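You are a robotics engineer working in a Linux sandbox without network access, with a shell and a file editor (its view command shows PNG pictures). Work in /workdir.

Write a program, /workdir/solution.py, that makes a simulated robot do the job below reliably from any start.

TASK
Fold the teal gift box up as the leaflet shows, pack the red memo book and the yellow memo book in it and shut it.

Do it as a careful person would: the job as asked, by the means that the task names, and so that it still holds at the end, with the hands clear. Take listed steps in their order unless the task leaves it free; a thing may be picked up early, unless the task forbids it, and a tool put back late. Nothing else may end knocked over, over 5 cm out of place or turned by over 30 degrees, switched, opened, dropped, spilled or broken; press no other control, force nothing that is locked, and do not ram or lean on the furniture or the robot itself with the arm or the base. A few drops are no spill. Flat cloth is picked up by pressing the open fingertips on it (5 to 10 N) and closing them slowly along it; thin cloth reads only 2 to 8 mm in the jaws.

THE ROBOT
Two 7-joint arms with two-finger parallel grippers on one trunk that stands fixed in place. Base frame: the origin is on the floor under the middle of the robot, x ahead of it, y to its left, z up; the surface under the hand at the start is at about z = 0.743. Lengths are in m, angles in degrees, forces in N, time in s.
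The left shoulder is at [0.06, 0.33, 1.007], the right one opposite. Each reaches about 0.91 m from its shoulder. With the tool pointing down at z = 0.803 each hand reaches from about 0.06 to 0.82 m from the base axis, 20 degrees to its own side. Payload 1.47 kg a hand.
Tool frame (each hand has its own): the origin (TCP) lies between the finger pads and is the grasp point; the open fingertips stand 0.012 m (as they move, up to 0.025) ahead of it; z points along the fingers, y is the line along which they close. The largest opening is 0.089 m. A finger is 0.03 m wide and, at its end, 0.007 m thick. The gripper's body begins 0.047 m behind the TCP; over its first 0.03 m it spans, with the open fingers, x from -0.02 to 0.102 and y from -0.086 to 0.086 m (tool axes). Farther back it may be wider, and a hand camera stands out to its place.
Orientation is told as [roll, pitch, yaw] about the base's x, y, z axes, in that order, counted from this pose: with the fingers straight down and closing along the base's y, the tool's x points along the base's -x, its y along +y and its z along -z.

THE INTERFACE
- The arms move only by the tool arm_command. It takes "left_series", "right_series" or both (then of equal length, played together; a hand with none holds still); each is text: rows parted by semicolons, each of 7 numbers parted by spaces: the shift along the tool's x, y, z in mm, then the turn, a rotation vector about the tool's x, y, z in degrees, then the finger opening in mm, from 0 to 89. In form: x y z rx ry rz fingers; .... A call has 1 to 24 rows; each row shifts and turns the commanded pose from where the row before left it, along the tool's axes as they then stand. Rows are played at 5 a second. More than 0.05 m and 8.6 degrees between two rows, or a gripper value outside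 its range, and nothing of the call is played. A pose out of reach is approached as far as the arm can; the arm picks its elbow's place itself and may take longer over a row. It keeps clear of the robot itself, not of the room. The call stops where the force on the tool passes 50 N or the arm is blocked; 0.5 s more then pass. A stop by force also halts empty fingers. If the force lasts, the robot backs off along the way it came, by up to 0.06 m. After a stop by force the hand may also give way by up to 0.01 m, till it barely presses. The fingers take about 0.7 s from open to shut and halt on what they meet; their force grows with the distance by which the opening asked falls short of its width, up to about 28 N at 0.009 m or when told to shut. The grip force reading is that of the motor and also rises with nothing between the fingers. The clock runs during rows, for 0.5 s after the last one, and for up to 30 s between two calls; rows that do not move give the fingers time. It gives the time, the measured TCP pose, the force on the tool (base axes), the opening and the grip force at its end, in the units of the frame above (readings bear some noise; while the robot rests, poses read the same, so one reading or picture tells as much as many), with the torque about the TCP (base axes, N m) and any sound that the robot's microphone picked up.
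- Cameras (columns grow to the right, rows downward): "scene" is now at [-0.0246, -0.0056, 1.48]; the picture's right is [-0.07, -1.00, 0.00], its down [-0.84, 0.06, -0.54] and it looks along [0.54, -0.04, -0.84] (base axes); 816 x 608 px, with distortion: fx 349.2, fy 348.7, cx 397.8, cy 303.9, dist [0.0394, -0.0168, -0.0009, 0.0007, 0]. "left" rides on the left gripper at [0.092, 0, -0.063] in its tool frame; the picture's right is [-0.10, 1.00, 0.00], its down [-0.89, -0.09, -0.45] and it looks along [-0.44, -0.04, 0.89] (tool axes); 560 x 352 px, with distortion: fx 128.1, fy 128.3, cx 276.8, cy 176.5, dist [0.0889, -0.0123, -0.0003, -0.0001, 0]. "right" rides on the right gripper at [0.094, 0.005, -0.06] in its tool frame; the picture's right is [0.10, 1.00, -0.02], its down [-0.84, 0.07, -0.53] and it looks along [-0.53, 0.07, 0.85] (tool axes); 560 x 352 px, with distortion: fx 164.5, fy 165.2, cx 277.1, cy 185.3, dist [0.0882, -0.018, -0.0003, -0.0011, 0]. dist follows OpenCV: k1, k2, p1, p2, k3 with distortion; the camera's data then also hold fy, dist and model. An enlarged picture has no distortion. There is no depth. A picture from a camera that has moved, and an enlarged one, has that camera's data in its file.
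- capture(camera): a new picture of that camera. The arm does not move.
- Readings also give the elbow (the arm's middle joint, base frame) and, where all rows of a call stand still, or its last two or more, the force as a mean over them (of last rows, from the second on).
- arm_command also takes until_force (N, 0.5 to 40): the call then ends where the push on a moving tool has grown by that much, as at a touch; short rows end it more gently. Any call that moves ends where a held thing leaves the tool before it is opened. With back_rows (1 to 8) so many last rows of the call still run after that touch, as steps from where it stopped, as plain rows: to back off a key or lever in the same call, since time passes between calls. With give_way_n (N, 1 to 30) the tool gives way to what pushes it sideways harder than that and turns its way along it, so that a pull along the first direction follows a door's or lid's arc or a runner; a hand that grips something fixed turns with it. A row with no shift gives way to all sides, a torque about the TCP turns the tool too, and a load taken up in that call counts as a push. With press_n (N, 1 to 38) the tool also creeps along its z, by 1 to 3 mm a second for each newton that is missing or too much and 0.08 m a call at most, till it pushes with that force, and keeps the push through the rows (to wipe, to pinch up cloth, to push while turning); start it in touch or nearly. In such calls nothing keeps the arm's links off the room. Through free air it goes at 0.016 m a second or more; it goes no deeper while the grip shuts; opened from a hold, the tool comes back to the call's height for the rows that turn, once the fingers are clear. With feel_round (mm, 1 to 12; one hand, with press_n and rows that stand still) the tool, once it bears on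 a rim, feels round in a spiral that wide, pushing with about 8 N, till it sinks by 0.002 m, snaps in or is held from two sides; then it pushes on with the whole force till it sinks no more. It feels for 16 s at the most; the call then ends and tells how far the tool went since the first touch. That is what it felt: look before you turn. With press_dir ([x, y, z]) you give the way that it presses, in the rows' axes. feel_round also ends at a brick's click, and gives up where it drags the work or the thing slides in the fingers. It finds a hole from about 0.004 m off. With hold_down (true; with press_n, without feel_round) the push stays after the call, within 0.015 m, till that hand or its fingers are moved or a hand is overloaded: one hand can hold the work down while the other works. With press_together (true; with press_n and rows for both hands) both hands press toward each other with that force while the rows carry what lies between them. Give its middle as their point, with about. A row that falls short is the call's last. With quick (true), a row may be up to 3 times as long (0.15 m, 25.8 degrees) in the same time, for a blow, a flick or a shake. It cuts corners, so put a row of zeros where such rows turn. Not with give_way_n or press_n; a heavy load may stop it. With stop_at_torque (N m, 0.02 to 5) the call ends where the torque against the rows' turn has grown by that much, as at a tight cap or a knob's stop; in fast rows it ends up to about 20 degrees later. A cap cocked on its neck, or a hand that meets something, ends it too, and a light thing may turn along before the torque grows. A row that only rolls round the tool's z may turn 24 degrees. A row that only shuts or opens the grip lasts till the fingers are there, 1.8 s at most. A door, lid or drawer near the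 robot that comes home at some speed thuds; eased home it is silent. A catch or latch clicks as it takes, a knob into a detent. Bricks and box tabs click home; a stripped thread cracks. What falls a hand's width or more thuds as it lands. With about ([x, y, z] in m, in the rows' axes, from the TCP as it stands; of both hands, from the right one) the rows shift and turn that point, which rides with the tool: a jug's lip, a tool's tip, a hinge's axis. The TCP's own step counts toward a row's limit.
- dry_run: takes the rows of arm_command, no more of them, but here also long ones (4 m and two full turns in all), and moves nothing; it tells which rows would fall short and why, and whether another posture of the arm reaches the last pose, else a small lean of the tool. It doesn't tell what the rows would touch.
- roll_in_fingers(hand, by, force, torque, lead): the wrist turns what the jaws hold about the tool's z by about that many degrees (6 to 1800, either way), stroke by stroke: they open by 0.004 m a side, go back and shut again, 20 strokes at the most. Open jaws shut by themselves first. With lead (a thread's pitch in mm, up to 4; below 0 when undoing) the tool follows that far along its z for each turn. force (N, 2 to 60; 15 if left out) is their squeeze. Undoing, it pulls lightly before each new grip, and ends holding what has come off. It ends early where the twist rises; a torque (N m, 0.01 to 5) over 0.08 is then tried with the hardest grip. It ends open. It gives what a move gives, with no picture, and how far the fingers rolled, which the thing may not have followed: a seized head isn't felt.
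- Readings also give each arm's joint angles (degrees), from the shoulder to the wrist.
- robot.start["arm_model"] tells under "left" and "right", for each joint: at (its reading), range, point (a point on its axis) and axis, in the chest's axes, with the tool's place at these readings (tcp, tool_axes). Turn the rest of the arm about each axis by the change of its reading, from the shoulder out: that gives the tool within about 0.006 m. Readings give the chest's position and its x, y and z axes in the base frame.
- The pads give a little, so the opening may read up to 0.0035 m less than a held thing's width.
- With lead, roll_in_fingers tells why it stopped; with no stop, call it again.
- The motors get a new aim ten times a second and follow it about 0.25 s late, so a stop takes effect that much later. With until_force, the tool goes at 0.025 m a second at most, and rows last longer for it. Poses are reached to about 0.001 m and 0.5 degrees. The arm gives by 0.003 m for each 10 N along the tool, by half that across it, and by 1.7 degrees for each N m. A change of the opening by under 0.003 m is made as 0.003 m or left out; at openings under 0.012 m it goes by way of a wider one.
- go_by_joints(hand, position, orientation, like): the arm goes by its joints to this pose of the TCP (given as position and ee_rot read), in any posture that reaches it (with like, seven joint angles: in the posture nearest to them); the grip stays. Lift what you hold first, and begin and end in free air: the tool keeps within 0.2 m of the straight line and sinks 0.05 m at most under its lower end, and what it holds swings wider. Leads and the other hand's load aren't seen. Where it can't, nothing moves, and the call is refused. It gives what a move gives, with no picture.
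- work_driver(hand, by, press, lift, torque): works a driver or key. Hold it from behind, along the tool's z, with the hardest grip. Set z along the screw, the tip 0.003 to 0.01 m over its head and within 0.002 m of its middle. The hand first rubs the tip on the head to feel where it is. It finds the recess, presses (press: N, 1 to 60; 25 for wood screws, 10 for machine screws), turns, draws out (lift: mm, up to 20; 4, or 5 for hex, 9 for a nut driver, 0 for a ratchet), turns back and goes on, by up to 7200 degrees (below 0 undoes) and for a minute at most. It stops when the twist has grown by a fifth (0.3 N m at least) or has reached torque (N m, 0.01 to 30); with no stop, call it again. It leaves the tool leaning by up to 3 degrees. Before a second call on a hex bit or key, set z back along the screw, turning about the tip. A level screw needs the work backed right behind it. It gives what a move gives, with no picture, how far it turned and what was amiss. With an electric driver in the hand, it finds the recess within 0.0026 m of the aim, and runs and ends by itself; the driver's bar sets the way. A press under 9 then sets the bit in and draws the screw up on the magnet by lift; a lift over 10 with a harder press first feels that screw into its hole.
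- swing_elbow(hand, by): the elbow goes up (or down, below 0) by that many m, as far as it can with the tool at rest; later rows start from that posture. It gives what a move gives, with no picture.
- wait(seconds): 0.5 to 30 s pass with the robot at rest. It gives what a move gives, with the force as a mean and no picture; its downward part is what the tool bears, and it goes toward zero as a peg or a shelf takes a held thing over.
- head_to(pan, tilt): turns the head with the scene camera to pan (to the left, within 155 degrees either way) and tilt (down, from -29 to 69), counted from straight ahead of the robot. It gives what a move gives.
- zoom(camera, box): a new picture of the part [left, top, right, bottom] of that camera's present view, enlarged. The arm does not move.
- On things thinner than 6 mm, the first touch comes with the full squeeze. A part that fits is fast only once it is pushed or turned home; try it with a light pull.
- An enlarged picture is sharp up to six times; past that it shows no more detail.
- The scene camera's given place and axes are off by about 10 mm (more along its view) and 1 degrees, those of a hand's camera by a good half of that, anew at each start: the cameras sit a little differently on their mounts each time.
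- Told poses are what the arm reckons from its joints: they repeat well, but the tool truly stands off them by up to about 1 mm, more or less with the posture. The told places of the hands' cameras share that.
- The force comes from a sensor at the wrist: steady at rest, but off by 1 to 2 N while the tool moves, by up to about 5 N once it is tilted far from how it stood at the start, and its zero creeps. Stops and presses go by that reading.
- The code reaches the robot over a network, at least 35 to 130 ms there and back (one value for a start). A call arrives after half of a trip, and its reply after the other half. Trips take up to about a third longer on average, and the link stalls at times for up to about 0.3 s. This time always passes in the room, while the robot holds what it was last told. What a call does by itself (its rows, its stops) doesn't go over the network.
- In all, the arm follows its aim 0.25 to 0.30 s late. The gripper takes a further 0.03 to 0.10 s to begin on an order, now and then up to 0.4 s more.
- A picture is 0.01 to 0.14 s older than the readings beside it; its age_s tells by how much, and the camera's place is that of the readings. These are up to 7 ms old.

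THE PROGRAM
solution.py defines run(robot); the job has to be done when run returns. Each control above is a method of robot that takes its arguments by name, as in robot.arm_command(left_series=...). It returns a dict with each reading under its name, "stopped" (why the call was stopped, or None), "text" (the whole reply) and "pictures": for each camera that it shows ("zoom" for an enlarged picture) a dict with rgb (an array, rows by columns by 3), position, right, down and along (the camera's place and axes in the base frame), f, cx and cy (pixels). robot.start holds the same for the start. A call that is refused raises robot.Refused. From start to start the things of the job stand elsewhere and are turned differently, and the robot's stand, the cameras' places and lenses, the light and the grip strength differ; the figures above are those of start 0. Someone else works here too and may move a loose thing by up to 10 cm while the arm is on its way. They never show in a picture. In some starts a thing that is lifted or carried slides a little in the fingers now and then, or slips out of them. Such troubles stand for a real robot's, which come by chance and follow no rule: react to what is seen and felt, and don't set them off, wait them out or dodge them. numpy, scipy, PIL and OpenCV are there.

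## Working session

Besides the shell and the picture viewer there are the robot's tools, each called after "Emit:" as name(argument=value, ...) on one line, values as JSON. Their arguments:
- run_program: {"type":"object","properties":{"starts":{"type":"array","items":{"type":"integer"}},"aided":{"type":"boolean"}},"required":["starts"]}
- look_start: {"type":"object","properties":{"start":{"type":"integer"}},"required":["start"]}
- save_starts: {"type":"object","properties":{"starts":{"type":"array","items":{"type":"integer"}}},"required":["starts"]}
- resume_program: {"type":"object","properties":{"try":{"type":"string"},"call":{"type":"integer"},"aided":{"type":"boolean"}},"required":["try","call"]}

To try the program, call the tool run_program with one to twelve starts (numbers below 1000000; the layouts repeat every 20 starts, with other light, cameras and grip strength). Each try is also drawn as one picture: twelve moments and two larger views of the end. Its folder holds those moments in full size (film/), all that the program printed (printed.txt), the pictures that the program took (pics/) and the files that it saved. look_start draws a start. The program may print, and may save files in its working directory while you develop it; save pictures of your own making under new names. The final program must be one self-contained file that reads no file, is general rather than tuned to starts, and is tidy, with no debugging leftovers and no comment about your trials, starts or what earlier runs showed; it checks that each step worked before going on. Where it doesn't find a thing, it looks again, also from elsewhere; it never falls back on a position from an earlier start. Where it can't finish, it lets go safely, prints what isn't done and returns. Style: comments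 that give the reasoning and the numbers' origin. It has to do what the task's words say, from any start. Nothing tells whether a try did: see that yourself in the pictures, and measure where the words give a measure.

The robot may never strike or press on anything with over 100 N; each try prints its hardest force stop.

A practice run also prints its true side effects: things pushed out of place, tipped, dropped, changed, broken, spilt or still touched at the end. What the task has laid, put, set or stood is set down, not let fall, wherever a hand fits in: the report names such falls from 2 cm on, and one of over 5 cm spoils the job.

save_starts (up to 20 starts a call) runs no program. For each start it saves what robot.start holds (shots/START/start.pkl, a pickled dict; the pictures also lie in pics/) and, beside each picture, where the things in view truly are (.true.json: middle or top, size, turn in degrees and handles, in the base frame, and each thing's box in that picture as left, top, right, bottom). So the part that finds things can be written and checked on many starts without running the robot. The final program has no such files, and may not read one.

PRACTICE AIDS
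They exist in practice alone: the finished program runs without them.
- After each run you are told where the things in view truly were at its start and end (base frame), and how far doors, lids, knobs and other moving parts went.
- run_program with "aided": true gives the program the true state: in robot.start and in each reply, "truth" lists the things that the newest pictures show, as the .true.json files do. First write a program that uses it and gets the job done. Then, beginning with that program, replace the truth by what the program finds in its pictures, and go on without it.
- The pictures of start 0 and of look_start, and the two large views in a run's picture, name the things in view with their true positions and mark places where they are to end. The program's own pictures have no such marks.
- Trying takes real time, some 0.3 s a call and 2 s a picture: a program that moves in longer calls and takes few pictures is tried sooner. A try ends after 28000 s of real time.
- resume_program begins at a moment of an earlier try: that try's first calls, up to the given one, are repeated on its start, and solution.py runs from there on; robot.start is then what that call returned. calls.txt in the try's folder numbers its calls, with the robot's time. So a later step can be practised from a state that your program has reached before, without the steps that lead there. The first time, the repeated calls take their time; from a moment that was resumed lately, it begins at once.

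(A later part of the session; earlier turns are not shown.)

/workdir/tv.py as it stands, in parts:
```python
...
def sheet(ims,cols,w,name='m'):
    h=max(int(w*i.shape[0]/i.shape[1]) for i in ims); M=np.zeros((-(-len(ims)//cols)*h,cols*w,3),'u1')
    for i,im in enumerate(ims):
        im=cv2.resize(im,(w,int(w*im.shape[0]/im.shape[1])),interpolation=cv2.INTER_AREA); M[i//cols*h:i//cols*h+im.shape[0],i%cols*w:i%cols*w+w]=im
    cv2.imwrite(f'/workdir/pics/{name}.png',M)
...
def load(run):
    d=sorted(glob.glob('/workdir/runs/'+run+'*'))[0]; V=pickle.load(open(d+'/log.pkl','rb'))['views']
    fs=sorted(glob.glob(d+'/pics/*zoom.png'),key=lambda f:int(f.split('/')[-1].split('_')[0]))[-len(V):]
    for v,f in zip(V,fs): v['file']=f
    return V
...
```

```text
truly, parts that move: teal gift box left outer wall turns from 90 (shut) to 0 (open) degrees: -0 at the start, -1.9 to 93.8 on the way, 89.5 at the end; teal gift box back wall turns from 90 (shut) to 0 (open) degrees: -0 at the start, -0 to 142.3 on the way, 90.6 at the end; teal gift box left back ear turns from 90 (shut) to 0 (open) degrees: 0 at the start, 0 to 136.5 on the way, 89.5 at the end; teal gift box left wall top turns from 90 (shut) to 0 (open) degrees: 0 at the start, -0.5 to 92.6 on the way, 91.6 at the end; teal gift box front wall turns from 90 (shut) to 0 (open) degrees: 0 at the start, -58.2 to 146 on the way, 89.4 at the end; teal gift box left front ear turns from 90 (shut) to 0 (open) degrees: -0 at the start, -10.3 to 142.7 on the way, 89.5 at the end; teal gift box left inner wall turns from 90 (shut) to 0 (open) degrees: 0 at the start, 0 to 102.1 on the way, 87.7 at the end; teal gift box right outer wall turns from 90 (shut) to 0 (open) degrees: -0 at the start, -2.1 to 90.6 on the way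, 89.6 at the end

start 114: the program ran to its end; ended at 691 s after 270 calls; force stops 0; side effects: none; picture: runs/080_start114/film.png
truly, at the start (base frame, m): teal gift box middle [0.397, 0.162, 0.743], turned -97.0 degrees; red memo book middle [0.491, -0.125, 0.759], turned 149.0 degrees; teal gift box inside top [0.401, 0.162, 0.744], turned -97.0 degrees; yellow memo book middle [0.499, -0.229, 0.759], turned 31.0 degrees; stock board middle [0.499, -0.172, 0.747], turned -169.0 degrees; teal gift box back wall middle [0.478, 0.152, 0.743], turned to -0.0 degrees (shut 90.0, open 0.0); teal gift box right inner wall middle [0.376, -0.007, 0.743], turned to 0.0 degrees (shut 90.0, open 0.0); teal gift box left outer wall middle [0.41, 0.271, 0.743], turned to -0.0 degrees (shut 90.0, open 0.0); teal gift box left back ear middle [0.488, 0.254, 0.743], turned to 0.0 degrees (shut 90.0, open 0.0); teal gift box front wall middle [0.316, 0.172, 0.743], turned to 0.0 degrees (shut 90.0, open 0.0); teal gift box right wall top middle [0.38, 0.023, 0.743], turned to 0.0 degrees (shut 90.0, open 0.0); teal gift box left wall top middle [0.413, 0.301, 0.743], turned to 0.0 degrees (shut 90.0, open 0.0); teal gift box right back ear middle [0.464, 0.051, 0.743], turned to 0.0 degrees (shut 90.0, open 0.0); teal gift box right outer wall middle [0.384, 0.053, 0.743], turned to -0.0 degrees (shut 90.0, open 0.0); teal gift box lid middle [0.558, 0.143, 0.743], turned to -0.0 degrees (shut 90.0, open 0.0); teal gift box left front ear middle [0.329, 0.273, 0.743], turned to -0.0 degrees (shut 90.0, open 0.0)
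truly, at the end (base frame, m): teal gift box middle [0.399, 0.15, 0.743], turned -87.0 degrees; red memo book middle [0.4, 0.15, 0.752], turned -88.0 degrees; teal gift box inside top [0.403, 0.15, 0.744], turned -87.0 degrees; yellow memo book middle [0.402, 0.15, 0.767], turned 92.0 degrees; stock board middle [0.499, -0.172, 0.747], turned -169.0 degrees; teal gift box right wall top middle [0.402, 0.071, 0.8], turned to 92.2 degrees (shut 90.0, open 0.0); teal gift box right outer wall middle [0.402, 0.069, 0.772], turned to 89.6 degrees (shut 90.0, open 0.0); teal gift box right inner wall middle [0.402, 0.074, 0.772], turned to 87.8 degrees (shut 90.0, open 0.0); teal gift box right front ear middle [0.372, 0.07, 0.77], turned to 89.5 degrees (shut 90.0, open 0.0); teal gift box right back ear middle [0.432, 0.073, 0.77], turned to 89.5 degrees (shut 90.0, open 0.0); teal gift box left wall top middle [0.395, 0.229, 0.8], turned to 93.8 degrees (shut 90.0, open 0.0); teal gift box right lid wing middle [0.402, 0.082, 0.777], turned to 102.4 degrees (shut 90.0, open 0.0); teal gift box left outer wall middle [0.395, 0.231, 0.772], turned to 89.5 degrees (shut 90.0, open 0.0); teal gift box left front ear middle [0.365, 0.227, 0.77], turned to 89.5 degrees (shut 90.0, open 0.0); teal gift box left inner wall middle [0.395, 0.226, 0.772], turned to 85.5 degrees (shut 90.0, open 0.0); teal gift box left back ear middle [0.425, 0.23, 0.77], turned to 89.5 degrees (shut 90.0, open 0.0)
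truly, parts that move: teal gift box back wall turns from 90 (shut) to 0 (open) degrees: -0 at the start, -0 to 142.2 on the way, 88.9 at the end; teal gift box right inner wall turns from 90 (shut) to 0 (open) degrees: 0 at the start, -1.4 to 96.8 on the way, 87.8 at the end; teal gift box left outer wall turns from 90 (shut) to 0 (open) degrees: -0 at the start, -2 to 94.6 on the way, 89.5 at the end; teal gift box left back ear turns from 90 (shut) to 0 (open) degrees: 0 at the start, 0 to 138.1 on the way, 89.5 at the end; teal gift box front wall turns from 90 (shut) to 0 (open) degrees: 0 at the start, -57.7 to 146 on the way, 89.5 at the end; teal gift box right wall top turns from 90 (shut) to 0 (open) degrees: 0 at the start, -1.4 to 104 on the way, 92.2 at the end; teal gift box left wall top turns from 90 (shut) to 0 (open) degrees: 0 at the start, -0.5 to 94.9 on the way, 93.8 at the end; teal gift box right back ear turns from 90 (shut) to 0 (open) degrees: 0 at the start, -0.7 to 137 on the way, 89.5 at the end

start 115: the program ran to its end; ended at 743 s after 284 calls; force stops 0; side effects: none; picture: runs/080_start115/film.png
truly, at the start (base frame, m): teal gift box middle [0.577, 0.183, 0.747], turned -69.0 degrees; red memo book middle [0.643, -0.09, 0.764], turned -140.0 degrees; teal gift box inside top [0.581, 0.184, 0.748], turned -69.0 degrees; yellow memo book middle [0.72, -0.192, 0.764], turned 114.0 degrees; teal gift box left front ear middle [0.465, 0.249, 0.747], turned to -0.0 degrees (shut 90.0, open 0.0); teal gift box front wall middle [0.501, 0.154, 0.747], turned to 0.0 degrees (shut 90.0, open 0.0); teal gift box left outer wall middle [0.538, 0.285, 0.747], turned to -0.0 degrees (shut 90.0, open 0.0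); teal gift box left wall top middle [0.526, 0.314, 0.747], turned to 0.0 degrees (shut 90.0, open 0.0); teal gift box right front ear middle [0.539, 0.059, 0.747], turned to -0.0 degrees (shut 90.0, open 0.0); teal gift box left inner wall middle [0.516, 0.342, 0.747], turned to 0.0 degrees (shut 90.0, open 0.0); teal gift box right outer wall middle [0.616, 0.081, 0.747], turned to -0.0 degrees (shut 90.0, open 0.0); teal gift box left back ear middle [0.615, 0.307, 0.747], turned to 0.0 degrees (shut 90.0, open 0.0); teal gift box back wall middle [0.654, 0.213, 0.747], turned to -0.0 degrees (shut 90.0, open 0.0); teal gift box right wall top middle [0.628, 0.052, 0.747], turned to 0.0 degrees (shut 90.0, open 0.0); teal gift box right inner wall middle [0.639, 0.024, 0.747], turned to 0.0 degrees (shut 90.0, open 0.0); stock board middle [0.675, -0.14, 0.751], turned -138.0 degrees
truly, at the end (base frame, m): teal gift box middle [0.456, 0.126, 0.747], turned -86.0 degrees; red memo book middle [0.461, 0.127, 0.757], turned -87.0 degrees; teal gift box inside top [0.46, 0.126, 0.748], turned -86.0 degrees; yellow memo book middle [0.46, 0.127, 0.773], turned -86.0 degrees; teal gift box right wall top middle [0.461, 0.047, 0.804], turned to 89.6 degrees (shut 90.0, open 0.0); teal gift box right outer wall middle [0.461, 0.045, 0.776], turned to 89.6 degrees (shut 90.0, open 0.0); teal gift box right inner wall middle [0.461, 0.05, 0.776], turned to 90.4 degrees (shut 90.0, open 0.0); teal gift box right front ear middle [0.43, 0.045, 0.774], turned to 89.5 degrees (shut 90.0, open 0.0); teal gift box right back ear middle [0.49, 0.049, 0.774], turned to 89.5 degrees (shut 90.0, open 0.0); teal gift box right lid wing middle [0.46, 0.058, 0.781], turned to 102.5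 degrees (shut 90.0, open 0.0); teal gift box left wall top middle [0.451, 0.204, 0.804], turned to 92.2 degrees (shut 90.0, open 0.0); teal gift box left outer wall middle [0.451, 0.207, 0.776], turned to 89.5 degrees (shut 90.0, open 0.0); teal gift box left front ear middle [0.421, 0.202, 0.774], turned to 89.5 degrees (shut 90.0, open 0.0); teal gift box left inner wall middle [0.451, 0.202, 0.776], turned to 87.7 degrees (shut 90.0, open 0.0); teal gift box left back ear middle [0.481, 0.206, 0.774], turned to 89.5 degrees (shut 90.0, open 0.0); teal gift box left lid wing middle [0.451, 0.194, 0.781], turned to 101.7 degrees (shut 90.0, open 0.0)
truly, parts that move: teal gift box left front ear turns from 90 (shut) to 0 (open) degrees: -0 at the start, -10.9 to 144.2 on the way, 89.5 at the end; teal gift box front wall turns from 90 (shut) to 0 (open) degrees: 0 at the start, -58.4 to 146.3 on the way, 89.4 at the end; teal gift box left outer wall turns from 90 (shut) to 0 (open) degrees: -0 at the start, -2 to 93.7 on the way, 89.5 at the end; teal gift box left wall top turns from 90 (shut) to 0 (open) degrees: 0 at the start, -0.5 to 100.6 on the way, 92.2 at the end; teal gift box right front ear turns from 90 (shut) to 0 (open) degrees: -0 at the start, -10.9 to 143.7 on the way, 89.5 at the end; teal gift box left inner wall turns from 90 (shut) to 0 (open) degrees: 0 at the start, 0 to 98 on the way, 87.7 at the end; teal gift box right outer wall turns from 90 (shut) to 0 (open) degrees: -0 at the start, -2.2 to 90.5 on the way, 89.6 at the end; teal gift box left back ear turns from 90 (shut) to 0 (open) degrees: 0 at the start, 0 to 140.1 on the way, 89.5 at the end

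start 116: the program ran to its end; ended at 718 s after 281 calls; force stops 1, the hardest at 50 N; side effects: none; picture: runs/080_start116/film.png
truly, at the start (base frame, m): teal gift box middle [0.362, 0.015, 0.744], turned -87.0 degrees; red memo book middle [0.327, -0.273, 0.761], turned 62.0 degrees; teal gift box inside top [0.366, 0.015, 0.745], turned -87.0 degrees; yellow memo book middle [0.445, -0.293, 0.761], turned 119.0 degrees; stock board middle [0.385, -0.271, 0.748], turned -102.0 degrees; teal gift box back wall middle [0.444, 0.019, 0.744], turned to -0.0 degrees (shut 90.0, open 0.0); teal gift box left outer wall middle [0.356, 0.124, 0.744], turned to -0.0 degrees (shut 90.0, open 0.0); teal gift box left back ear middle [0.437, 0.121, 0.744], turned to 0.0 degrees (shut 90.0, open 0.0); teal gift box front wall middle [0.28, 0.011, 0.744], turned to 0.0 degrees (shut 90.0, open 0.0); teal gift box right back ear middle [0.447, -0.083, 0.744], turned to 0.0 degrees (shut 90.0, open 0.0); teal gift box right outer wall middle [0.367, -0.094, 0.744], turned to -0.0 degrees (shut 90.0, open 0.0); teal gift box right inner wall middle [0.37, -0.155, 0.744], turned to 0.0 degrees (shut 90.0, open 0.0); teal gift box lid middle [0.524, 0.023, 0.744], turned to -0.0 degrees (shut 90.0, open 0.0); teal gift box left wall top middle [0.355, 0.155, 0.744], turned to 0.0 degrees (shut 90.0, open 0.0); teal gift box left front ear middle [0.276, 0.113, 0.744], turned to -0.0 degrees (shut 90.0, open 0.0); teal gift box right wall top middle [0.369, -0.125, 0.744], turned to 0.0 degrees (shut 90.0, open 0.0)
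truly, at the end (base frame, m): teal gift box middle [0.424, 0.092, 0.744], turned -94.0 degrees; red memo book middle [0.426, 0.092, 0.753], turned 86.0 degrees; teal gift box inside top [0.428, 0.091, 0.745], turned -94.0 degrees; yellow memo book middle [0.428, 0.091, 0.769], turned -95.0 degrees; stock board middle [0.385, -0.271, 0.748], turned -102.0 degrees; teal gift box right wall top middle [0.419, 0.013, 0.801], turned to 92.1 degrees (shut 90.0, open 0.0); teal gift box right outer wall middle [0.419, 0.011, 0.773], turned to 89.6 degrees (shut 90.0, open 0.0); teal gift box right front ear middle [0.388, 0.015, 0.771], turned to 89.5 degrees (shut 90.0, open 0.0); teal gift box right inner wall middle [0.419, 0.016, 0.773], turned to 87.8 degrees (shut 90.0, open 0.0); teal gift box right back ear middle [0.448, 0.011, 0.771], turned to 89.5 degrees (shut 90.0, open 0.0); teal gift box right lid wing middle [0.419, 0.024, 0.778], turned to 102.4 degrees (shut 90.0, open 0.0); teal gift box left wall top middle [0.43, 0.17, 0.801], turned to 93.6 degrees (shut 90.0, open 0.0); teal gift box left outer wall middle [0.43, 0.172, 0.773], turned to 89.5 degrees (shut 90.0, open 0.0); teal gift box left front ear middle [0.4, 0.172, 0.771], turned to 89.5 degrees (shut 90.0, open 0.0); teal gift box left inner wall middle [0.43, 0.167, 0.773], turned to 85.6 degrees (shut 90.0, open 0.0); teal gift box left back ear middle [0.46, 0.168, 0.771], turned to 89.5 degrees (shut 90.0, open 0.0)
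truly, parts that move: teal gift box back wall turns from 90 (shut) to 0 (open) degrees: -0 at the start, -0 to 142.5 on the way, 89.7 at the end; teal gift box left outer wall turns from 90 (shut) to 0 (open) degrees: -0 at the start, -2.1 to 94 on the way, 89.5 at the end; teal gift box left back ear turns from 90 (shut) to 0 (open) degrees: 0 at the start, 0 to 139.3 on the way, 89.5 at the end; teal gift box front wall turns from 90 (shut) to 0 (open) degrees: 0 at the start, -58.8 to 146.4 on the way, 89.4 at the end; teal gift box right back ear turns from 90 (shut) to 0 (open) degrees: 0 at the start, -0.9 to 137.7 on the way, 89.5 at the end; teal gift box right outer wall turns from 90 (shut) to 0 (open) degrees: -0 at the start, -2.1 to 90.5 on the way, 89.6 at the end; teal gift box right inner wall turns from 90 (shut) to 0 (open) degrees: 0 at the start, -1.2 to 96.3 on the way, 87.8 at the end; teal gift box lid turns from 90 (shut) to 0 (open) degrees: -0 at the start, -8.3 to 91.5 on the way, 91.5 at the end

start 117: the program ran to its end; ended at 738 s after 288 calls; force stops 0; side effects: none; picture: runs/080_start117/film.png
truly, at the start (base frame, m): teal gift box middle [0.339, 0.141, 0.746], turned -95.0 degrees; red memo book middle [0.393, -0.153, 0.761], turned 126.0 degrees; teal gift box inside top [0.343, 0.14, 0.747], turned -95.0 degrees; yellow memo book middle [0.498, -0.172, 0.761], turned -24.0 degrees; stock board middle [0.452, -0.16, 0.749], turned 84.0 degrees; teal gift box right inner wall middle [0.324, -0.029, 0.746], turned to 0.0 degrees (shut 90.0, open 0.0); teal gift box right wall top middle [0.327, 0.001, 0.746], turned to 0.0 degrees (shut 90.0, open 0.0); teal gift box right back ear middle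 [0.41, 0.032, 0.746], turned to 0.0 degrees (shut 90.0, open 0.0); teal gift box right lid wing middle [0.494, 0.033, 0.746], turned to 0.0 degrees (shut 90.0, open 0.0); teal gift box right outer wall middle [0.329, 0.031, 0.746], turned to -0.0 degrees (shut 90.0, open 0.0); teal gift box left lid wing middle [0.51, 0.22, 0.746], turned to 0.0 degrees (shut 90.0, open 0.0); teal gift box left back ear middle [0.427, 0.235, 0.746], turned to 0.0 degrees (shut 90.0, open 0.0); teal gift box back wall middle [0.42, 0.134, 0.746], turned to -0.0 degrees (shut 90.0, open 0.0); teal gift box lid middle [0.501, 0.127, 0.746], turned to -0.0 degrees (shut 90.0, open 0.0); teal gift box tuck flap middle [0.578, 0.12, 0.746], turned to -0.0 degrees (shut 90.0, open 0.0); teal gift box left outer wall middle [0.348, 0.25, 0.746], turned to -0.0 degrees (shut 90.0, open 0.0)
truly, at the end (base frame, m): teal gift box middle [0.394, 0.119, 0.746], turned -93.0 degrees; red memo book middle [0.397, 0.12, 0.754], turned -93.0 degrees; teal gift box inside top [0.398, 0.119, 0.747], turned -93.0 degrees; yellow memo book middle [0.396, 0.12, 0.77], turned 87.0 degrees; stock board middle [0.45, -0.159, 0.749], turned 84.0 degrees; teal gift box right wall top middle [0.39, 0.041, 0.803], turned to 92.1 degrees (shut 90.0, open 0.0); teal gift box right outer wall middle [0.39, 0.039, 0.774], turned to 89.6 degrees (shut 90.0, open 0.0); teal gift box right front ear middle [0.36, 0.042, 0.773], turned to 89.5 degrees (shut 90.0, open 0.0); teal gift box right inner wall middle [0.39, 0.043, 0.775], turned to 87.8 degrees (shut 90.0, open 0.0); teal gift box right back ear middle [0.42, 0.039, 0.772], turned to 89.5 degrees (shut 90.0, open 0.0); teal gift box left wall top middle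 [0.398, 0.198, 0.803], turned to 89.2 degrees (shut 90.0, open 0.0); teal gift box right lid wing middle [0.39, 0.052, 0.78], turned to 102.4 degrees (shut 90.0, open 0.0); teal gift box left outer wall middle [0.398, 0.2, 0.774], turned to 89.5 degrees (shut 90.0, open 0.0); teal gift box left front ear middle [0.368, 0.2, 0.773], turned to 89.5 degrees (shut 90.0, open 0.0); teal gift box left inner wall middle [0.398, 0.195, 0.775], turned to 90.1 degrees (shut 90.0, open 0.0); teal gift box left back ear middle [0.428, 0.196, 0.772], turned to 89.5 degrees (shut 90.0, open 0.0)
truly, parts that move: teal gift box right inner wall turns from 90 (shut) to 0 (open) degrees: 0 at the start, -1.4 to 96.7 on the way, 87.8 at the end; teal gift box right wall top turns from 90 (shut) to 0 (open) degrees: 0 at the start, -1.4 to 103.9 on the way, 92.1 at the end; teal gift box right back ear turns from 90 (shut) to 0 (open) degrees: 0 at the start, -0.8 to 137.4 on the way, 89.5 at the end; teal gift box right lid wing turns from 90 (shut) to 0 (open) degrees: 0 at the start, 0 to 172 on the way, 102.4 at the end; teal gift box right outer wall turns from 90 (shut) to 0 (open) degrees: -0 at the start, -2.1 to 90.7 on the way, 89.6 at the end; teal gift box left lid wing turns from 90 (shut) to 0 (open) degrees: 0 at the start, -3.5 to 172 on the way, 102.4 at the end; teal gift box left back ear turns from 90 (shut) to 0 (open) degrees: 0 at the start, -0.1 to 136.9 on the way, 89.5 at the end; teal gift box back wall turns from 90 (shut) to 0 (open) degrees: -0 at the start, -0 to 142.1 on the way, 88.5 at the end

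start 119: the program ran to its end; ended at 737 s after 287 calls; force stops 0; side effects: none; picture: runs/080_start119/film.png
truly, at the start (base frame, m): teal gift box middle [0.562, 0.19, 0.746], turned -71.0 degrees; red memo book middle [0.592, -0.061, 0.763], turned -163.0 degrees; teal gift box inside top [0.566, 0.191, 0.747], turned -71.0 degrees; yellow memo book middle [0.607, -0.19, 0.763], turned -158.0 degrees; teal gift box left front ear middle [0.453, 0.26, 0.746], turned to -0.0 degrees (shut 90.0, open 0.0); teal gift box front wall middle [0.485, 0.163, 0.746], turned to 0.0 degrees (shut 90.0, open 0.0); stock board middle [0.592, -0.141, 0.75], turned 10.0 degrees; teal gift box left outer wall middle [0.527, 0.293, 0.746], turned to -0.0 degrees (shut 90.0, open 0.0); teal gift box left wall top middle [0.517, 0.322, 0.746], turned to 0.0 degrees (shut 90.0, open 0.0); teal gift box left inner wall middle [0.507, 0.351, 0.746], turned to 0.0 degrees (shut 90.0, open 0.0); teal gift box right front ear middle [0.519, 0.067, 0.746], turned to -0.0 degrees (shut 90.0, open 0.0); teal gift box left back ear middle [0.605, 0.312, 0.746], turned to 0.0 degrees (shut 90.0, open 0.0); teal gift box right outer wall middle [0.597, 0.086, 0.746], turned to -0.0 degrees (shut 90.0, open 0.0); teal gift box back wall middle [0.64, 0.216, 0.746], turned to -0.0 degrees (shut 90.0, open 0.0); teal gift box right inner wall middle [0.617, 0.028, 0.746], turned to 0.0 degrees (shut 90.0, open 0.0); teal gift box right wall top middle [0.607, 0.057, 0.746], turned to 0.0 degrees (shut 90.0, open 0.0)
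truly, at the end (base frame, m): teal gift box middle [0.498, 0.209, 0.746], turned -93.0 degrees; red memo book middle [0.502, 0.209, 0.755], turned -93.0 degrees; teal gift box inside top [0.502, 0.209, 0.747], turned -93.0 degrees; yellow memo book middle [0.503, 0.209, 0.771], turned -93.0 degrees; stock board middle [0.592, -0.141, 0.75], turned 10.0 degrees; teal gift box right wall top middle [0.494, 0.131, 0.803], turned to 89.5 degrees (shut 90.0, open 0.0); teal gift box right outer wall middle [0.494, 0.128, 0.775], turned to 89.6 degrees (shut 90.0, open 0.0); teal gift box right inner wall middle [0.495, 0.133, 0.775], turned to 90.5 degrees (shut 90.0, open 0.0); teal gift box right front ear middle [0.464, 0.132, 0.773], turned to 89.5 degrees (shut 90.0, open 0.0); teal gift box right back ear middle [0.524, 0.129, 0.772], turned to 89.5 degrees (shut 90.0, open 0.0); teal gift box right lid wing middle [0.495, 0.141, 0.78], turned to 102.4 degrees (shut 90.0, open 0.0); teal gift box left wall top middle [0.502, 0.288, 0.803], turned to 91.6 degrees (shut 90.0, open 0.0); teal gift box left outer wall middle [0.502, 0.29, 0.775], turned to 89.5 degrees (shut 90.0, open 0.0); teal gift box left front ear middle [0.471, 0.289, 0.773], turned to 89.5 degrees (shut 90.0, open 0.0); teal gift box left inner wall middle [0.501, 0.285, 0.775], turned to 87.7 degrees (shut 90.0, open 0.0); teal gift box left back ear middle [0.531, 0.287, 0.772], turned to 89.5 degrees (shut 90.0, open 0.0)
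truly, parts that move: teal gift box left front ear turns from 90 (shut) to 0 (open) degrees: -0 at the start, -11.6 to 142.2 on the way, 89.5 at the end; teal gift box front wall turns from 90 (shut) to 0 (open) degrees: 0 at the start, -57.4 to 146.6 on the way, 89.4 at the end; teal gift box left outer wall turns from 90 (shut) to 0 (open) degrees: -0 at the start, -1.8 to 93.8 on the way, 89.5 at the end; teal gift box left wall top turns from 90 (shut) to 0 (open) degrees: 0 at the start, -0.4 to 92.8 on the way, 91.6 at the end; teal gift box left inner wall turns from 90 (shut) to 0 (open) degrees: 0 at the start, 0 to 100.7 on the way, 87.7 at the end; teal gift box right front ear turns from 90 (shut) to 0 (open) degrees: -0 at the start, -11.6 to 144.1 on the way, 89.5 at the end; teal gift box left back ear turns from 90 (shut) to 0 (open) degrees: 0 at the start, 0 to 139.4 on the way, 89.5 at the end; teal gift box right outer wall turns from 90 (shut) to 0 (open) degrees: -0 at the start, -2.2 to 91.2 on the way, 89.6 at the end

start 125: the program ran to its end; ended at 692 s after 276 calls; force stops 0; side effects: none; picture: runs/080_start125/film.png
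truly, at the start (base frame, m): teal gift box middle [0.396, 0.057, 0.746], turned -112.0 degrees; red memo book middle [0.535, -0.161, 0.763], turned 20.0 degrees; teal gift box inside top [0.4, 0.056, 0.747], turned -112.0 degrees; yellow memo book middle [0.489, -0.253, 0.762], turned 35.0 degrees; teal gift box left outer wall middle [0.437, 0.159, 0.746], turned to -0.0 degrees (shut 90.0, open 0.0); teal gift box left back ear middle [0.508, 0.122, 0.746], turned to -0.0 degrees (shut 90.0, open 0.0); teal gift box back wall middle [0.472, 0.027, 0.746], turned to -0.0 degrees (shut 90.0, open 0.0); teal gift box left wall top middle [0.448, 0.188, 0.746], turned to 0.0 degrees (shut 90.0, open 0.0); teal gift box left inner wall middle [0.46, 0.216, 0.746], turned to 0.0 degrees (shut 90.0, open 0.0); teal gift box left front ear middle [0.359, 0.182, 0.746], turned to 0.0 degrees (shut 90.0, open 0.0); teal gift box front wall middle [0.32, 0.088, 0.746], turned to 0.0 degrees (shut 90.0, open 0.0); teal gift box left lid wing middle [0.583, 0.083, 0.746], turned to -0.0 degrees (shut 90.0, open 0.0); teal gift box lid middle [0.547, -0.004, 0.746], turned to -0.1 degrees (shut 90.0, open 0.0); teal gift box right back ear middle [0.432, -0.067, 0.746], turned to -0.0 degrees (shut 90.0, open 0.0); stock board middle [0.52, -0.193, 0.75], turned -29.0 degrees; teal gift box right outer wall middle [0.355, -0.044, 0.746], turned to -0.0 degrees (shut 90.0, open 0.0)
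truly, at the end (base frame, m): teal gift box middle [0.421, 0.108, 0.746], turned -90.0 degrees; red memo book middle [0.421, 0.108, 0.755], turned 90.0 degrees; teal gift box inside top [0.425, 0.108, 0.747], turned -90.0 degrees; yellow memo book middle [0.422, 0.107, 0.771], turned 91.0 degrees; stock board middle [0.52, -0.193, 0.749], turned -29.0 degrees; teal gift box right wall top middle [0.421, 0.029, 0.803], turned to 91.8 degrees (shut 90.0, open 0.0); teal gift box right outer wall middle [0.421, 0.027, 0.775], turned to 89.6 degrees (shut 90.0, open 0.0); teal gift box right inner wall middle [0.421, 0.032, 0.775], turned to 88.2 degrees (shut 90.0, open 0.0); teal gift box right front ear middle [0.391, 0.029, 0.773], turned to 89.5 degrees (shut 90.0, open 0.0); teal gift box right back ear middle [0.451, 0.03, 0.773], turned to 89.5 degrees (shut 90.0, open 0.0); teal gift box right lid wing middle [0.421, 0.04, 0.78], turned to 102.5 degrees (shut 90.0, open 0.0); teal gift box left wall top middle [0.42, 0.187, 0.803], turned to 88.6 degrees (shut 90.0, open 0.0); teal gift box left outer wall middle [0.42, 0.189, 0.775], turned to 89.5 degrees (shut 90.0, open 0.0); teal gift box left front ear middle [0.39, 0.187, 0.773], turned to 89.5 degrees (shut 90.0, open 0.0); teal gift box left inner wall middle [0.42, 0.184, 0.775], turned to 90.6 degrees (shut 90.0, open 0.0); teal gift box left back ear middle [0.45, 0.187, 0.773], turned to 89.5 degrees (shut 90.0, open 0.0)
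truly, parts that move: teal gift box left outer wall turns from 90 (shut) to 0 (open) degrees: -0 at the start, -2.1 to 94 on the way, 89.5 at the end; teal gift box left back ear turns from 90 (shut) to 0 (open) degrees: -0 at the start, -0 to 135.1 on the way, 89.5 at the end; teal gift box back wall turns from 90 (shut) to 0 (open) degrees: -0 at the start, -0 to 142.5 on the way, 91.3 at the end; teal gift box left wall top turns from 90 (shut) to 0 (open) degrees: 0 at the start, -0.4 to 88.7 on the way, 88.6 at the end; teal gift box left inner wall turns from 90 (shut) to 0 (open) degrees: 0 at the start, 0 to 104 on the way, 90.6 at the end; teal gift box left front ear turns from 90 (shut) to 0 (open) degrees: 0 at the start, -9.9 to 144.7 on the way, 89.5 at the end; teal gift box front wall turns from 90 (shut) to 0 (open) degrees: 0 at the start, -58.7 to 145.8 on the way, 89.4 at the end; teal gift box left lid wing turns from 90 (shut) to 0 (open) degrees: -0 at the start, -2.3 to 170.4 on the way, 101.3 at the end

start 138: the program ran to its end; ended at 705 s after 275 calls; force stops 0; side effects: none; picture: runs/080_start138/film.png
truly, at the start (base frame, m): teal gift box middle [0.591, 0.187, 0.736], turned -63.0 degrees; red memo book middle [0.595, -0.119, 0.751], turned -10.0 degrees; teal gift box inside top [0.595, 0.189, 0.737], turned -63.0 degrees; yellow memo book middle [0.667, -0.193, 0.751], turned 130.0 degrees; teal gift box left front ear middle [0.473, 0.242, 0.736], turned to -0.0 degrees (shut 90.0, open 0.0); teal gift box left outer wall middle [0.542, 0.285, 0.736], turned to -0.0 degrees (shut 90.0, open 0.0); teal gift box left wall top middle [0.528, 0.312, 0.736], turned to 0.0 degrees (shut 90.0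, open 0.0); teal gift box left inner wall middle [0.514, 0.339, 0.736], turned to 0.0 degrees (shut 90.0, open 0.0); teal gift box front wall middle [0.518, 0.15, 0.736], turned to 0.0 degrees (shut 90.0, open 0.0); teal gift box left back ear middle [0.617, 0.314, 0.736], turned to 0.0 degrees (shut 90.0, open 0.0); teal gift box back wall middle [0.664, 0.224, 0.736], turned to -0.0 degrees (shut 90.0, open 0.0); teal gift box right front ear middle [0.566, 0.06, 0.736], turned to -0.0 degrees (shut 90.0, open 0.0); stock board middle [0.627, -0.157, 0.739], turned 46.0 degrees; teal gift box right outer wall middle [0.641, 0.09, 0.736], turned to -0.0 degrees (shut 90.0, open 0.0); teal gift box left lid wing middle [0.695, 0.345, 0.736], turned to 0.0 degrees (shut 90.0, open 0.0); teal gift box right wall top middle [0.655, 0.062, 0.736], turned to 0.0 degrees (shut 90.0, open 0.0)
truly, at the end (base frame, m): teal gift box middle [0.527, 0.149, 0.736], turned -94.0 degrees; red memo book middle [0.529, 0.149, 0.744], turned 86.0 degrees; teal gift box inside top [0.531, 0.149, 0.737], turned -94.0 degrees; yellow memo book middle [0.53, 0.148, 0.76], turned -94.0 degrees; stock board middle [0.627, -0.157, 0.739], turned 46.0 degrees; teal gift box right wall top middle [0.522, 0.07, 0.793], turned to 89.8 degrees (shut 90.0, open 0.0); teal gift box right outer wall middle [0.521, 0.068, 0.764], turned to 89.6 degrees (shut 90.0, open 0.0); teal gift box right inner wall middle [0.522, 0.073, 0.765], turned to 90.3 degrees (shut 90.0, open 0.0); teal gift box right front ear middle [0.491, 0.072, 0.763], turned to 89.5 degrees (shut 90.0, open 0.0); teal gift box right back ear middle [0.551, 0.068, 0.762], turned to 89.5 degrees (shut 90.0, open 0.0); teal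 gift box right lid wing middle [0.522, 0.081, 0.77], turned to 102.4 degrees (shut 90.0, open 0.0); teal gift box left wall top middle [0.532, 0.227, 0.793], turned to 88.2 degrees (shut 90.0, open 0.0); teal gift box left outer wall middle [0.532, 0.23, 0.764], turned to 89.5 degrees (shut 90.0, open 0.0); teal gift box left front ear middle [0.502, 0.229, 0.763], turned to 89.5 degrees (shut 90.0, open 0.0); teal gift box left inner wall middle [0.532, 0.225, 0.765], turned to 91.1 degrees (shut 90.0, open 0.0); teal gift box left back ear middle [0.562, 0.225, 0.762], turned to 89.5 degrees (shut 90.0, open 0.0)
truly, parts that move: teal gift box left front ear turns from 90 (shut) to 0 (open) degrees: -0 at the start, -11.8 to 143 on the way, 89.5 at the end; teal gift box left outer wall turns from 90 (shut) to 0 (open) degrees: -0 at the start, -1.9 to 94.6 on the way, 89.5 at the end; teal gift box left wall top turns from 90 (shut) to 0 (open) degrees: 0 at the start, -0.4 to 89.5 on the way, 88.2 at the end; teal gift box left inner wall turns from 90 (shut) to 0 (open) degrees: 0 at the start, 0 to 104.1 on the way, 91.1 at the end; teal gift box front wall turns from 90 (shut) to 0 (open) degrees: 0 at the start, -56.6 to 146.8 on the way, 89.4 at the end; teal gift box left back ear turns from 90 (shut) to 0 (open) degrees: 0 at the start, 0 to 139.4 on the way, 89.5 at the end; teal gift box back wall turns from 90 (shut) to 0 (open) degrees: -0 at the start, -0 to 141.9 on the way, 90.2 at the end; teal gift box right front ear turns from 90 (shut) to 0 (open) degrees: -0 at the start, -11.9 to 144.9 on the way, 89.5 at the end

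start 120: the program ran to its end; ended at 693 s after 274 calls; force stops 0; side effects: none; picture: runs/080_start120/film.png
truly, at the start (base frame, m): teal gift box middle [0.419, 0.203, 0.744], turned -116.0 degrees; red memo book middle [0.577, -0.137, 0.761], turned 35.0 degrees; teal gift box inside top [0.422, 0.202, 0.745], turned -116.0 degrees; yellow memo book middle [0.475, -0.228, 0.761], turned 73.0 degrees; teal gift box left outer wall middle [0.467, 0.302, 0.744], turned to -0.0 degrees (shut 90.0, open 0.0); teal gift box left wall top middle [0.48, 0.33, 0.744], turned to 0.0 degrees (shut 90.0, open 0.0); teal gift box left front ear middle [0.391, 0.33, 0.744], turned to -0.0 degrees (shut 90.0, open 0.0); teal gift box left inner wall middle [0.493, 0.357, 0.744], turned to 0.0 degrees (shut 90.0, open 0.0); teal gift box left back ear middle [0.535, 0.26, 0.744], turned to 0.0 degrees (shut 90.0, open 0.0); teal gift box front wall middle [0.345, 0.239, 0.744], turned to 0.0 degrees (shut 90.0, open 0.0); teal gift box back wall middle [0.493, 0.168, 0.744], turned to -0.0 degrees (shut 90.0, open 0.0); teal gift box left lid wing middle [0.607, 0.216, 0.744], turned to 0.0 degrees (shut 90.0, open 0.0); teal gift box lid middle [0.565, 0.132, 0.744], turned to -0.0 degrees (shut 90.0, open 0.0); teal gift box right outer wall middle [0.371, 0.105, 0.744], turned to -0.0 degrees (shut 90.0, open 0.0); teal gift box right front ear middle [0.302, 0.147, 0.744], turned to -0.0 degrees (shut 90.0, open 0.0); teal gift box right back ear middle [0.446, 0.077, 0.744], turned to 0.0 degrees (shut 90.0, open 0.0)
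truly, at the end (base frame, m): teal gift box middle [0.416, 0.109, 0.744], turned -88.0 degrees; red memo book middle [0.417, 0.109, 0.754], turned 92.0 degrees; teal gift box inside top [0.42, 0.109, 0.745], turned -88.0 degrees; yellow memo book middle [0.418, 0.109, 0.77], turned 91.0 degrees; stock board middle [0.521, -0.196, 0.748], turned 133.0 degrees; teal gift box right wall top middle [0.419, 0.03, 0.801], turned to 91.9 degrees (shut 90.0, open 0.0); teal gift box right outer wall middle [0.419, 0.028, 0.773], turned to 89.6 degrees (shut 90.0, open 0.0); teal gift box right inner wall middle [0.419, 0.032, 0.773], turned to 88.0 degrees (shut 90.0, open 0.0); teal gift box right back ear middle [0.449, 0.031, 0.771], turned to 89.5 degrees (shut 90.0, open 0.0); teal gift box right front ear middle [0.389, 0.029, 0.772], turned to 89.5 degrees (shut 90.0, open 0.0); teal gift box right lid wing middle [0.419, 0.041, 0.779], turned to 102.4 degrees (shut 90.0, open 0.0); teal gift box left wall top middle [0.414, 0.187, 0.801], turned to 94.3 degrees (shut 90.0, open 0.0); teal gift box left outer wall middle [0.414, 0.19, 0.773], turned to 89.6 degrees (shut 90.0, open 0.0); teal gift box left front ear middle [0.383, 0.186, 0.772], turned to 89.5 degrees (shut 90.0, open 0.0); teal gift box left inner wall middle [0.414, 0.185, 0.773], turned to 85.3 degrees (shut 90.0, open 0.0); teal gift box left back ear middle [0.443, 0.188, 0.771], turned to 89.5 degrees (shut 90.0, open 0.0)
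truly, parts that move: teal gift box left outer wall turns from 90 (shut) to 0 (open) degrees: -0 at the start, -2.2 to 93.5 on the way, 89.6 at the end; teal gift box left wall top turns from 90 (shut) to 0 (open) degrees: 0 at the start, -0.4 to 97.8 on the way, 94.3 at the end; teal gift box left front ear turns from 90 (shut) to 0 (open) degrees: -0 at the start, -11.2 to 142.5 on the way, 89.5 at the end; teal gift box left inner wall turns from 90 (shut) to 0 (open) degrees: 0 at the start, 0 to 99.5 on the way, 85.3 at the end; teal gift box left back ear turns from 90 (shut) to 0 (open) degrees: 0 at the start, 0 to 137.1 on the way, 89.5 at the end; teal gift box front wall turns from 90 (shut) to 0 (open) degrees: 0 at the start, -58.1 to 145.8 on the way, 89.4 at the end; teal gift box back wall turns from 90 (shut) to 0 (open) degrees: -0 at the start, -0 to 142.6 on the way, 89.5 at the end; teal gift box left lid wing turns from 90 (shut) to 0 (open) degrees: 0 at the start, -2 to 172 on the way, 102.4 at the end

start 131: the program ran to its end; ended at 748 s after 283 calls; force stops 0; side effects: none; picture: runs/080_start131/film.png
truly, at the start (base frame, m): teal gift box middle [0.306, 0.186, 0.747], turned -120.0 degrees; red memo book middle [0.483, -0.111, 0.764], turned 125.0 degrees; teal gift box inside top [0.31, 0.184, 0.748], turned -120.0 degrees; yellow memo book middle [0.369, -0.1, 0.764], turned -43.0 degrees; bone folder middle [0.721, -0.239, 0.749], turned -27.0 degrees; stock board middle [0.438, -0.111, 0.751], turned 86.0 degrees; teal gift box left outer wall middle [0.36, 0.282, 0.747], turned to -0.0 degrees (shut 90.0, open 0.0); teal gift box left wall top middle [0.375, 0.308, 0.747], turned to 0.0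 degrees (shut 90.0, open 0.0); teal gift box left inner wall middle [0.39, 0.335, 0.747], turned to 0.0 degrees (shut 90.0, open 0.0); teal gift box left front ear middle [0.286, 0.315, 0.747], turned to -0.0 degrees (shut 90.0, open 0.0); teal gift box left back ear middle [0.426, 0.235, 0.747], turned to 0.0 degrees (shut 90.0, open 0.0); teal gift box front wall middle [0.235, 0.227, 0.747], turned to 0.0 degrees (shut 90.0, open 0.0); teal gift box back wall middle [0.377, 0.146, 0.747], turned to -0.0 degrees (shut 90.0, open 0.0); paste tub middle [0.835, -0.154, 0.787], turned -25.0 degrees; teal gift box left lid wing middle [0.495, 0.187, 0.747], turned to 0.0 degrees (shut 90.0, open 0.0); teal gift box lid middle [0.448, 0.106, 0.747], turned to -0.0 degrees (shut 90.0, open 0.0)
truly, at the end (base frame, m): teal gift box middle [0.383, 0.163, 0.747], turned -90.0 degrees; red memo book middle [0.385, 0.164, 0.757], turned -89.0 degrees; teal gift box inside top [0.387, 0.163, 0.748], turned -90.0 degrees; yellow memo book middle [0.384, 0.164, 0.774], turned 90.0 degrees; stock board middle [0.438, -0.111, 0.751], turned 86.0 degrees; teal gift box right wall top middle [0.383, 0.084, 0.804], turned to 91.9 degrees (shut 90.0, open 0.0); teal gift box right outer wall middle [0.383, 0.082, 0.776], turned to 89.6 degrees (shut 90.0, open 0.0); teal gift box left wall top middle [0.382, 0.242, 0.804], turned to 90.2 degrees (shut 90.0, open 0.0); teal gift box right inner wall middle [0.383, 0.087, 0.776], turned to 88.0 degrees (shut 90.0, open 0.0); teal gift box right front ear middle [0.353, 0.084, 0.774], turned to 89.5 degrees (shut 90.0, open 0.0); teal gift box right back ear middle [0.413, 0.085, 0.774], turned to 89.5 degrees (shut 90.0, open 0.0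); teal gift box right lid wing middle [0.383, 0.095, 0.781], turned to 102.5 degrees (shut 90.0, open 0.0); teal gift box left outer wall middle [0.382, 0.244, 0.776], turned to 89.5 degrees (shut 90.0, open 0.0); teal gift box left front ear middle [0.352, 0.242, 0.774], turned to 89.5 degrees (shut 90.0, open 0.0); teal gift box left inner wall middle [0.382, 0.239, 0.776], turned to 89.0 degrees (shut 90.0, open 0.0); teal gift box left back ear middle [0.412, 0.242, 0.774], turned to 89.5 degrees (shut 90.0, open 0.0)
truly, parts that move: teal gift box left outer wall turns from 90 (shut) to 0 (open) degrees: -0 at the start, -2.1 to 93.8 on the way, 89.5 at the end; teal gift box left wall top turns from 90 (shut) to 0 (open) degrees: 0 at the start, -0.4 to 93.3 on the way, 90.2 at the end; teal gift box left inner wall turns from 90 (shut) to 0 (open) degrees: 0 at the start, 0 to 100.3 on the way, 89 at the end; teal gift box left front ear turns from 90 (shut) to 0 (open) degrees: -0 at the start, -11.1 to 143.7 on the way, 89.5 at the end; teal gift box left back ear turns from 90 (shut) to 0 (open) degrees: 0 at the start, 0 to 136.3 on the way, 89.5 at the end; teal gift box front wall turns from 90 (shut) to 0 (open) degrees: 0 at the start, -58.5 to 146.4 on the way, 89.4 at the end; teal gift box back wall turns from 90 (shut) to 0 (open) degrees: -0 at the start, -0 to 142.5 on the way, 91 at the end; teal gift box left lid wing turns from 90 (shut) to 0 (open) degrees: 0 at the start, -2.1 to 170.8 on the way, 101.6 at the end
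```

```bash
cd /workdir && cp solution.py solution_080.py && python3 - <<'E'
from tv import *
ims=[]
for d in sorted(glob.glob('runs/080_start*')):
    fs=sorted(glob.glob(d+'/pics/*zoom.png'),key=lambda f:int(f.split('/')[-1].split('_')[0]))
    for f in (fs[-8],fs[-1]):
        im=cv2.resize(cv2.imread(f),(200,200),interpolation=cv2.INTER_AREA); cv2.putText(im,d[-3:],(3,15),0,.5,(255,255,255),2); ims.append(im)
sheet(ims,6,200)
E
```

```text
(no output)
```

View /workdir/pics/m.png

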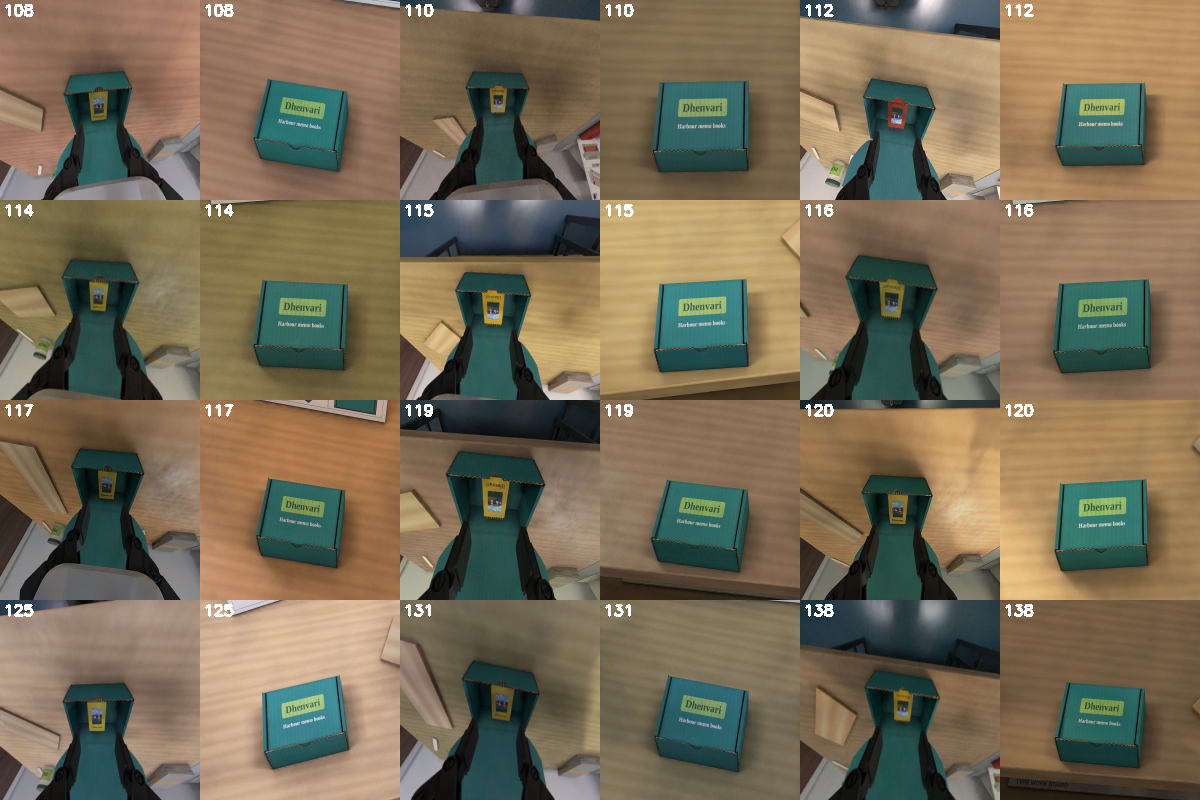

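```bash
cd /workdir && cat > df.py <<'E'
# df.py RUN: where an unaided run's calls differ from a logged clean one
import sys,glob,pickle,difflib
ref=pickle.load(open('runs/077_start100/log.pkl','rb'))['calls']; a=''.join(c['control'][0] for c in ref)
for d in sorted(glob.glob('runs/'+sys.argv[1]+'*')):
    b=''.join(l.split()[3][0] for l in open(d+'/calls.txt'))
    print(d[-3:],[(j1+1,b[j1:j2],ref[min(i1,len(ref)-1)]['where'][0].split(':')[0]) for t,i1,i2,j1,j2 in difflib.SequenceMatcher(None,a,b,autojunk=False).get_opcodes() if t!='equal' and j2-j1>2])
E
python3 df.py 080; python3 - <<'E'
from tv import *
fs=sorted(glob.glob('runs/080_start108/pics/*zoom.png'),key=lambda f:int(f.split('/')[-1].split('_')[0]))
sheet([cv2.resize(cv2.imread(f),(300,200)) for f in (fs[-14],fs[-9],sorted(glob.glob('runs/080_start108/film/*'))[-1])],3,300)
E
```

```text
108 []
110 []
112 []
114 []
115 [(27, 'aazaaaaaa', 'put_back')]
116 [(26, 'zaaa', 'drag'), (32, 'aaaa', 'lay_out')]
117 [(207, 'azazazaaaaaaaaaaz', 'pack')]
119 [(215, 'aazazaz', 'pack')]
120 []
125 []
131 []
138 []
```

View /workdir/pics/m.png

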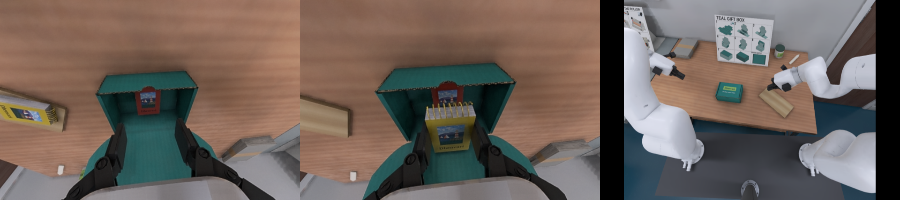

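```bash
cd /workdir && sed -n 19,36p runs/080_start116/calls.txt | awk '{printf "%s:%s%s ",$1,$2,substr($4,1,1)}'; echo; sed -n 19,40p runs/080_start115/calls.txt | awk '{printf "%s:%s%s ",$1,$2,substr($4,1,1)}'; echo; python3 - <<'E'
from tv import *
ims=[]
for s,lo,hi,n in ((117,200,222,6),(119,205,224,6)):
    d=f'runs/080_start{s}'; fs=sorted(glob.glob(d+'/pics/*zoom.png'),key=lambda f:int(f.split('/')[-1].split('_')[0]))
    N=[int(l.split()[0]) for l in open(d+'/calls.txt') if 'zoom' in l]
    print(s,''.join(l.split()[3][0] for l in open(d+'/calls.txt'))[184:250])
    for k,f in [(k,f) for k,f in zip(N,fs) if lo<=k<=hi][:n]:
        im=cv2.resize(cv2.imread(f),(220,150),interpolation=cv2.INTER_AREA); cv2.putText(im,f'{s}:{k}',(3,15),0,.5,(255,255,255),2); ims.append(im)
sheet(ims,6,220)
E
```

```text
19:29.0z 20:33.1a 21:34.9a 22:40.0a 23:40.9a 24:43.5a 25:45.4a 26:45.5z 27:50.4a 28:52.3a 29:53.7a 30:55.0a 31:55.1z 32:58.7a 33:60.8a 34:62.8a 35:67.9a 36:70.7a 
19:29.4z 20:33.9a 21:36.8a 22:38.3a 23:39.8a 24:42.4a 25:45.9a 26:48.5a 27:50.1a 28:53.1a 29:53.2z 30:55.9a 31:57.7a 32:62.4a 33:63.6a 34:66.2a 35:68.1a 36:68.2z 37:70.8a 38:72.7a 39:74.3a 40:75.5a 
117 aaaazazaaaaazazaaaazaaazazazaaaaaaaaaazazazazaaaaazazaaaazaaaazaaa
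119 aazazazazaaaazazaaaaazazaaaazaaazazazaazazazaaaaazazaaaazaaaazaaaw
```

View /workdir/pics/m.png

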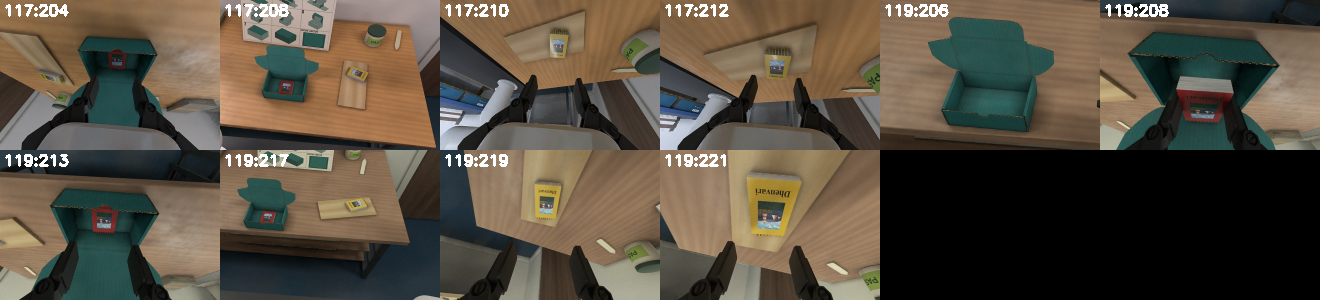

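```bash
cd /workdir && for s in 116 110; do awk '{printf "%s",substr($4,1,1)} END{print ""}' runs/080_start$s/calls.txt | cut -c27-150; done; sed -n 32,50p runs/080_start116/calls.txt | awk '{printf "%s:%s%s ",$1,$2,substr($4,1,1)}'; echo;  python3 - <<'E'
from tv import *
ims=[]
for s,ks in ((117,(208,225,229)),(119,(217,224,228))):
    d=f'runs/080_start{s}'; fs=sorted(glob.glob(d+'/pics/*zoom.png'),key=lambda f:int(f.split('/')[-1].split('_')[0]))
    N=[int(l.split()[0]) for l in open(d+'/calls.txt') if 'zoom' in l]
    for k in ks:
        im=cv2.resize(cv2.imread(fs[N.index(k)]),(220,150),interpolation=cv2.INTER_AREA); cv2.putText(im,f'{s}:{k}',(3,15),0,.5,(255,255,255),2); ims.append(im)
sheet(ims,6,220)
E
```

```text
aaaazaaaaaaaaaazaaaazaaaaaaaazaaaaaaaaaaazaawaaaaaaaaazaazaawazaaawazaaawazaaaazaaaazaaawazaaawazaaaaaawazaaaazaazaaaaaawaza
aaaazaaaaaaaazaaaaaaaaaaazaawaaaaaaaaazaazaawazaaawazaaawazaaaazaaaazaaawazaaawazaaaaaawazaaaazaazaaaaaawazazaawaaaawaaawaaa
32:58.7a 33:60.8a 34:62.8a 35:67.9a 36:70.7a 37:74.4a 38:75.6a 39:77.6a 40:80.9a 41:81.7a 42:81.7z 43:86.5a 44:88.2a 45:89.6a 46:91.1a 47:91.2z 48:93.6a 49:96.4a 50:98.1a 
```

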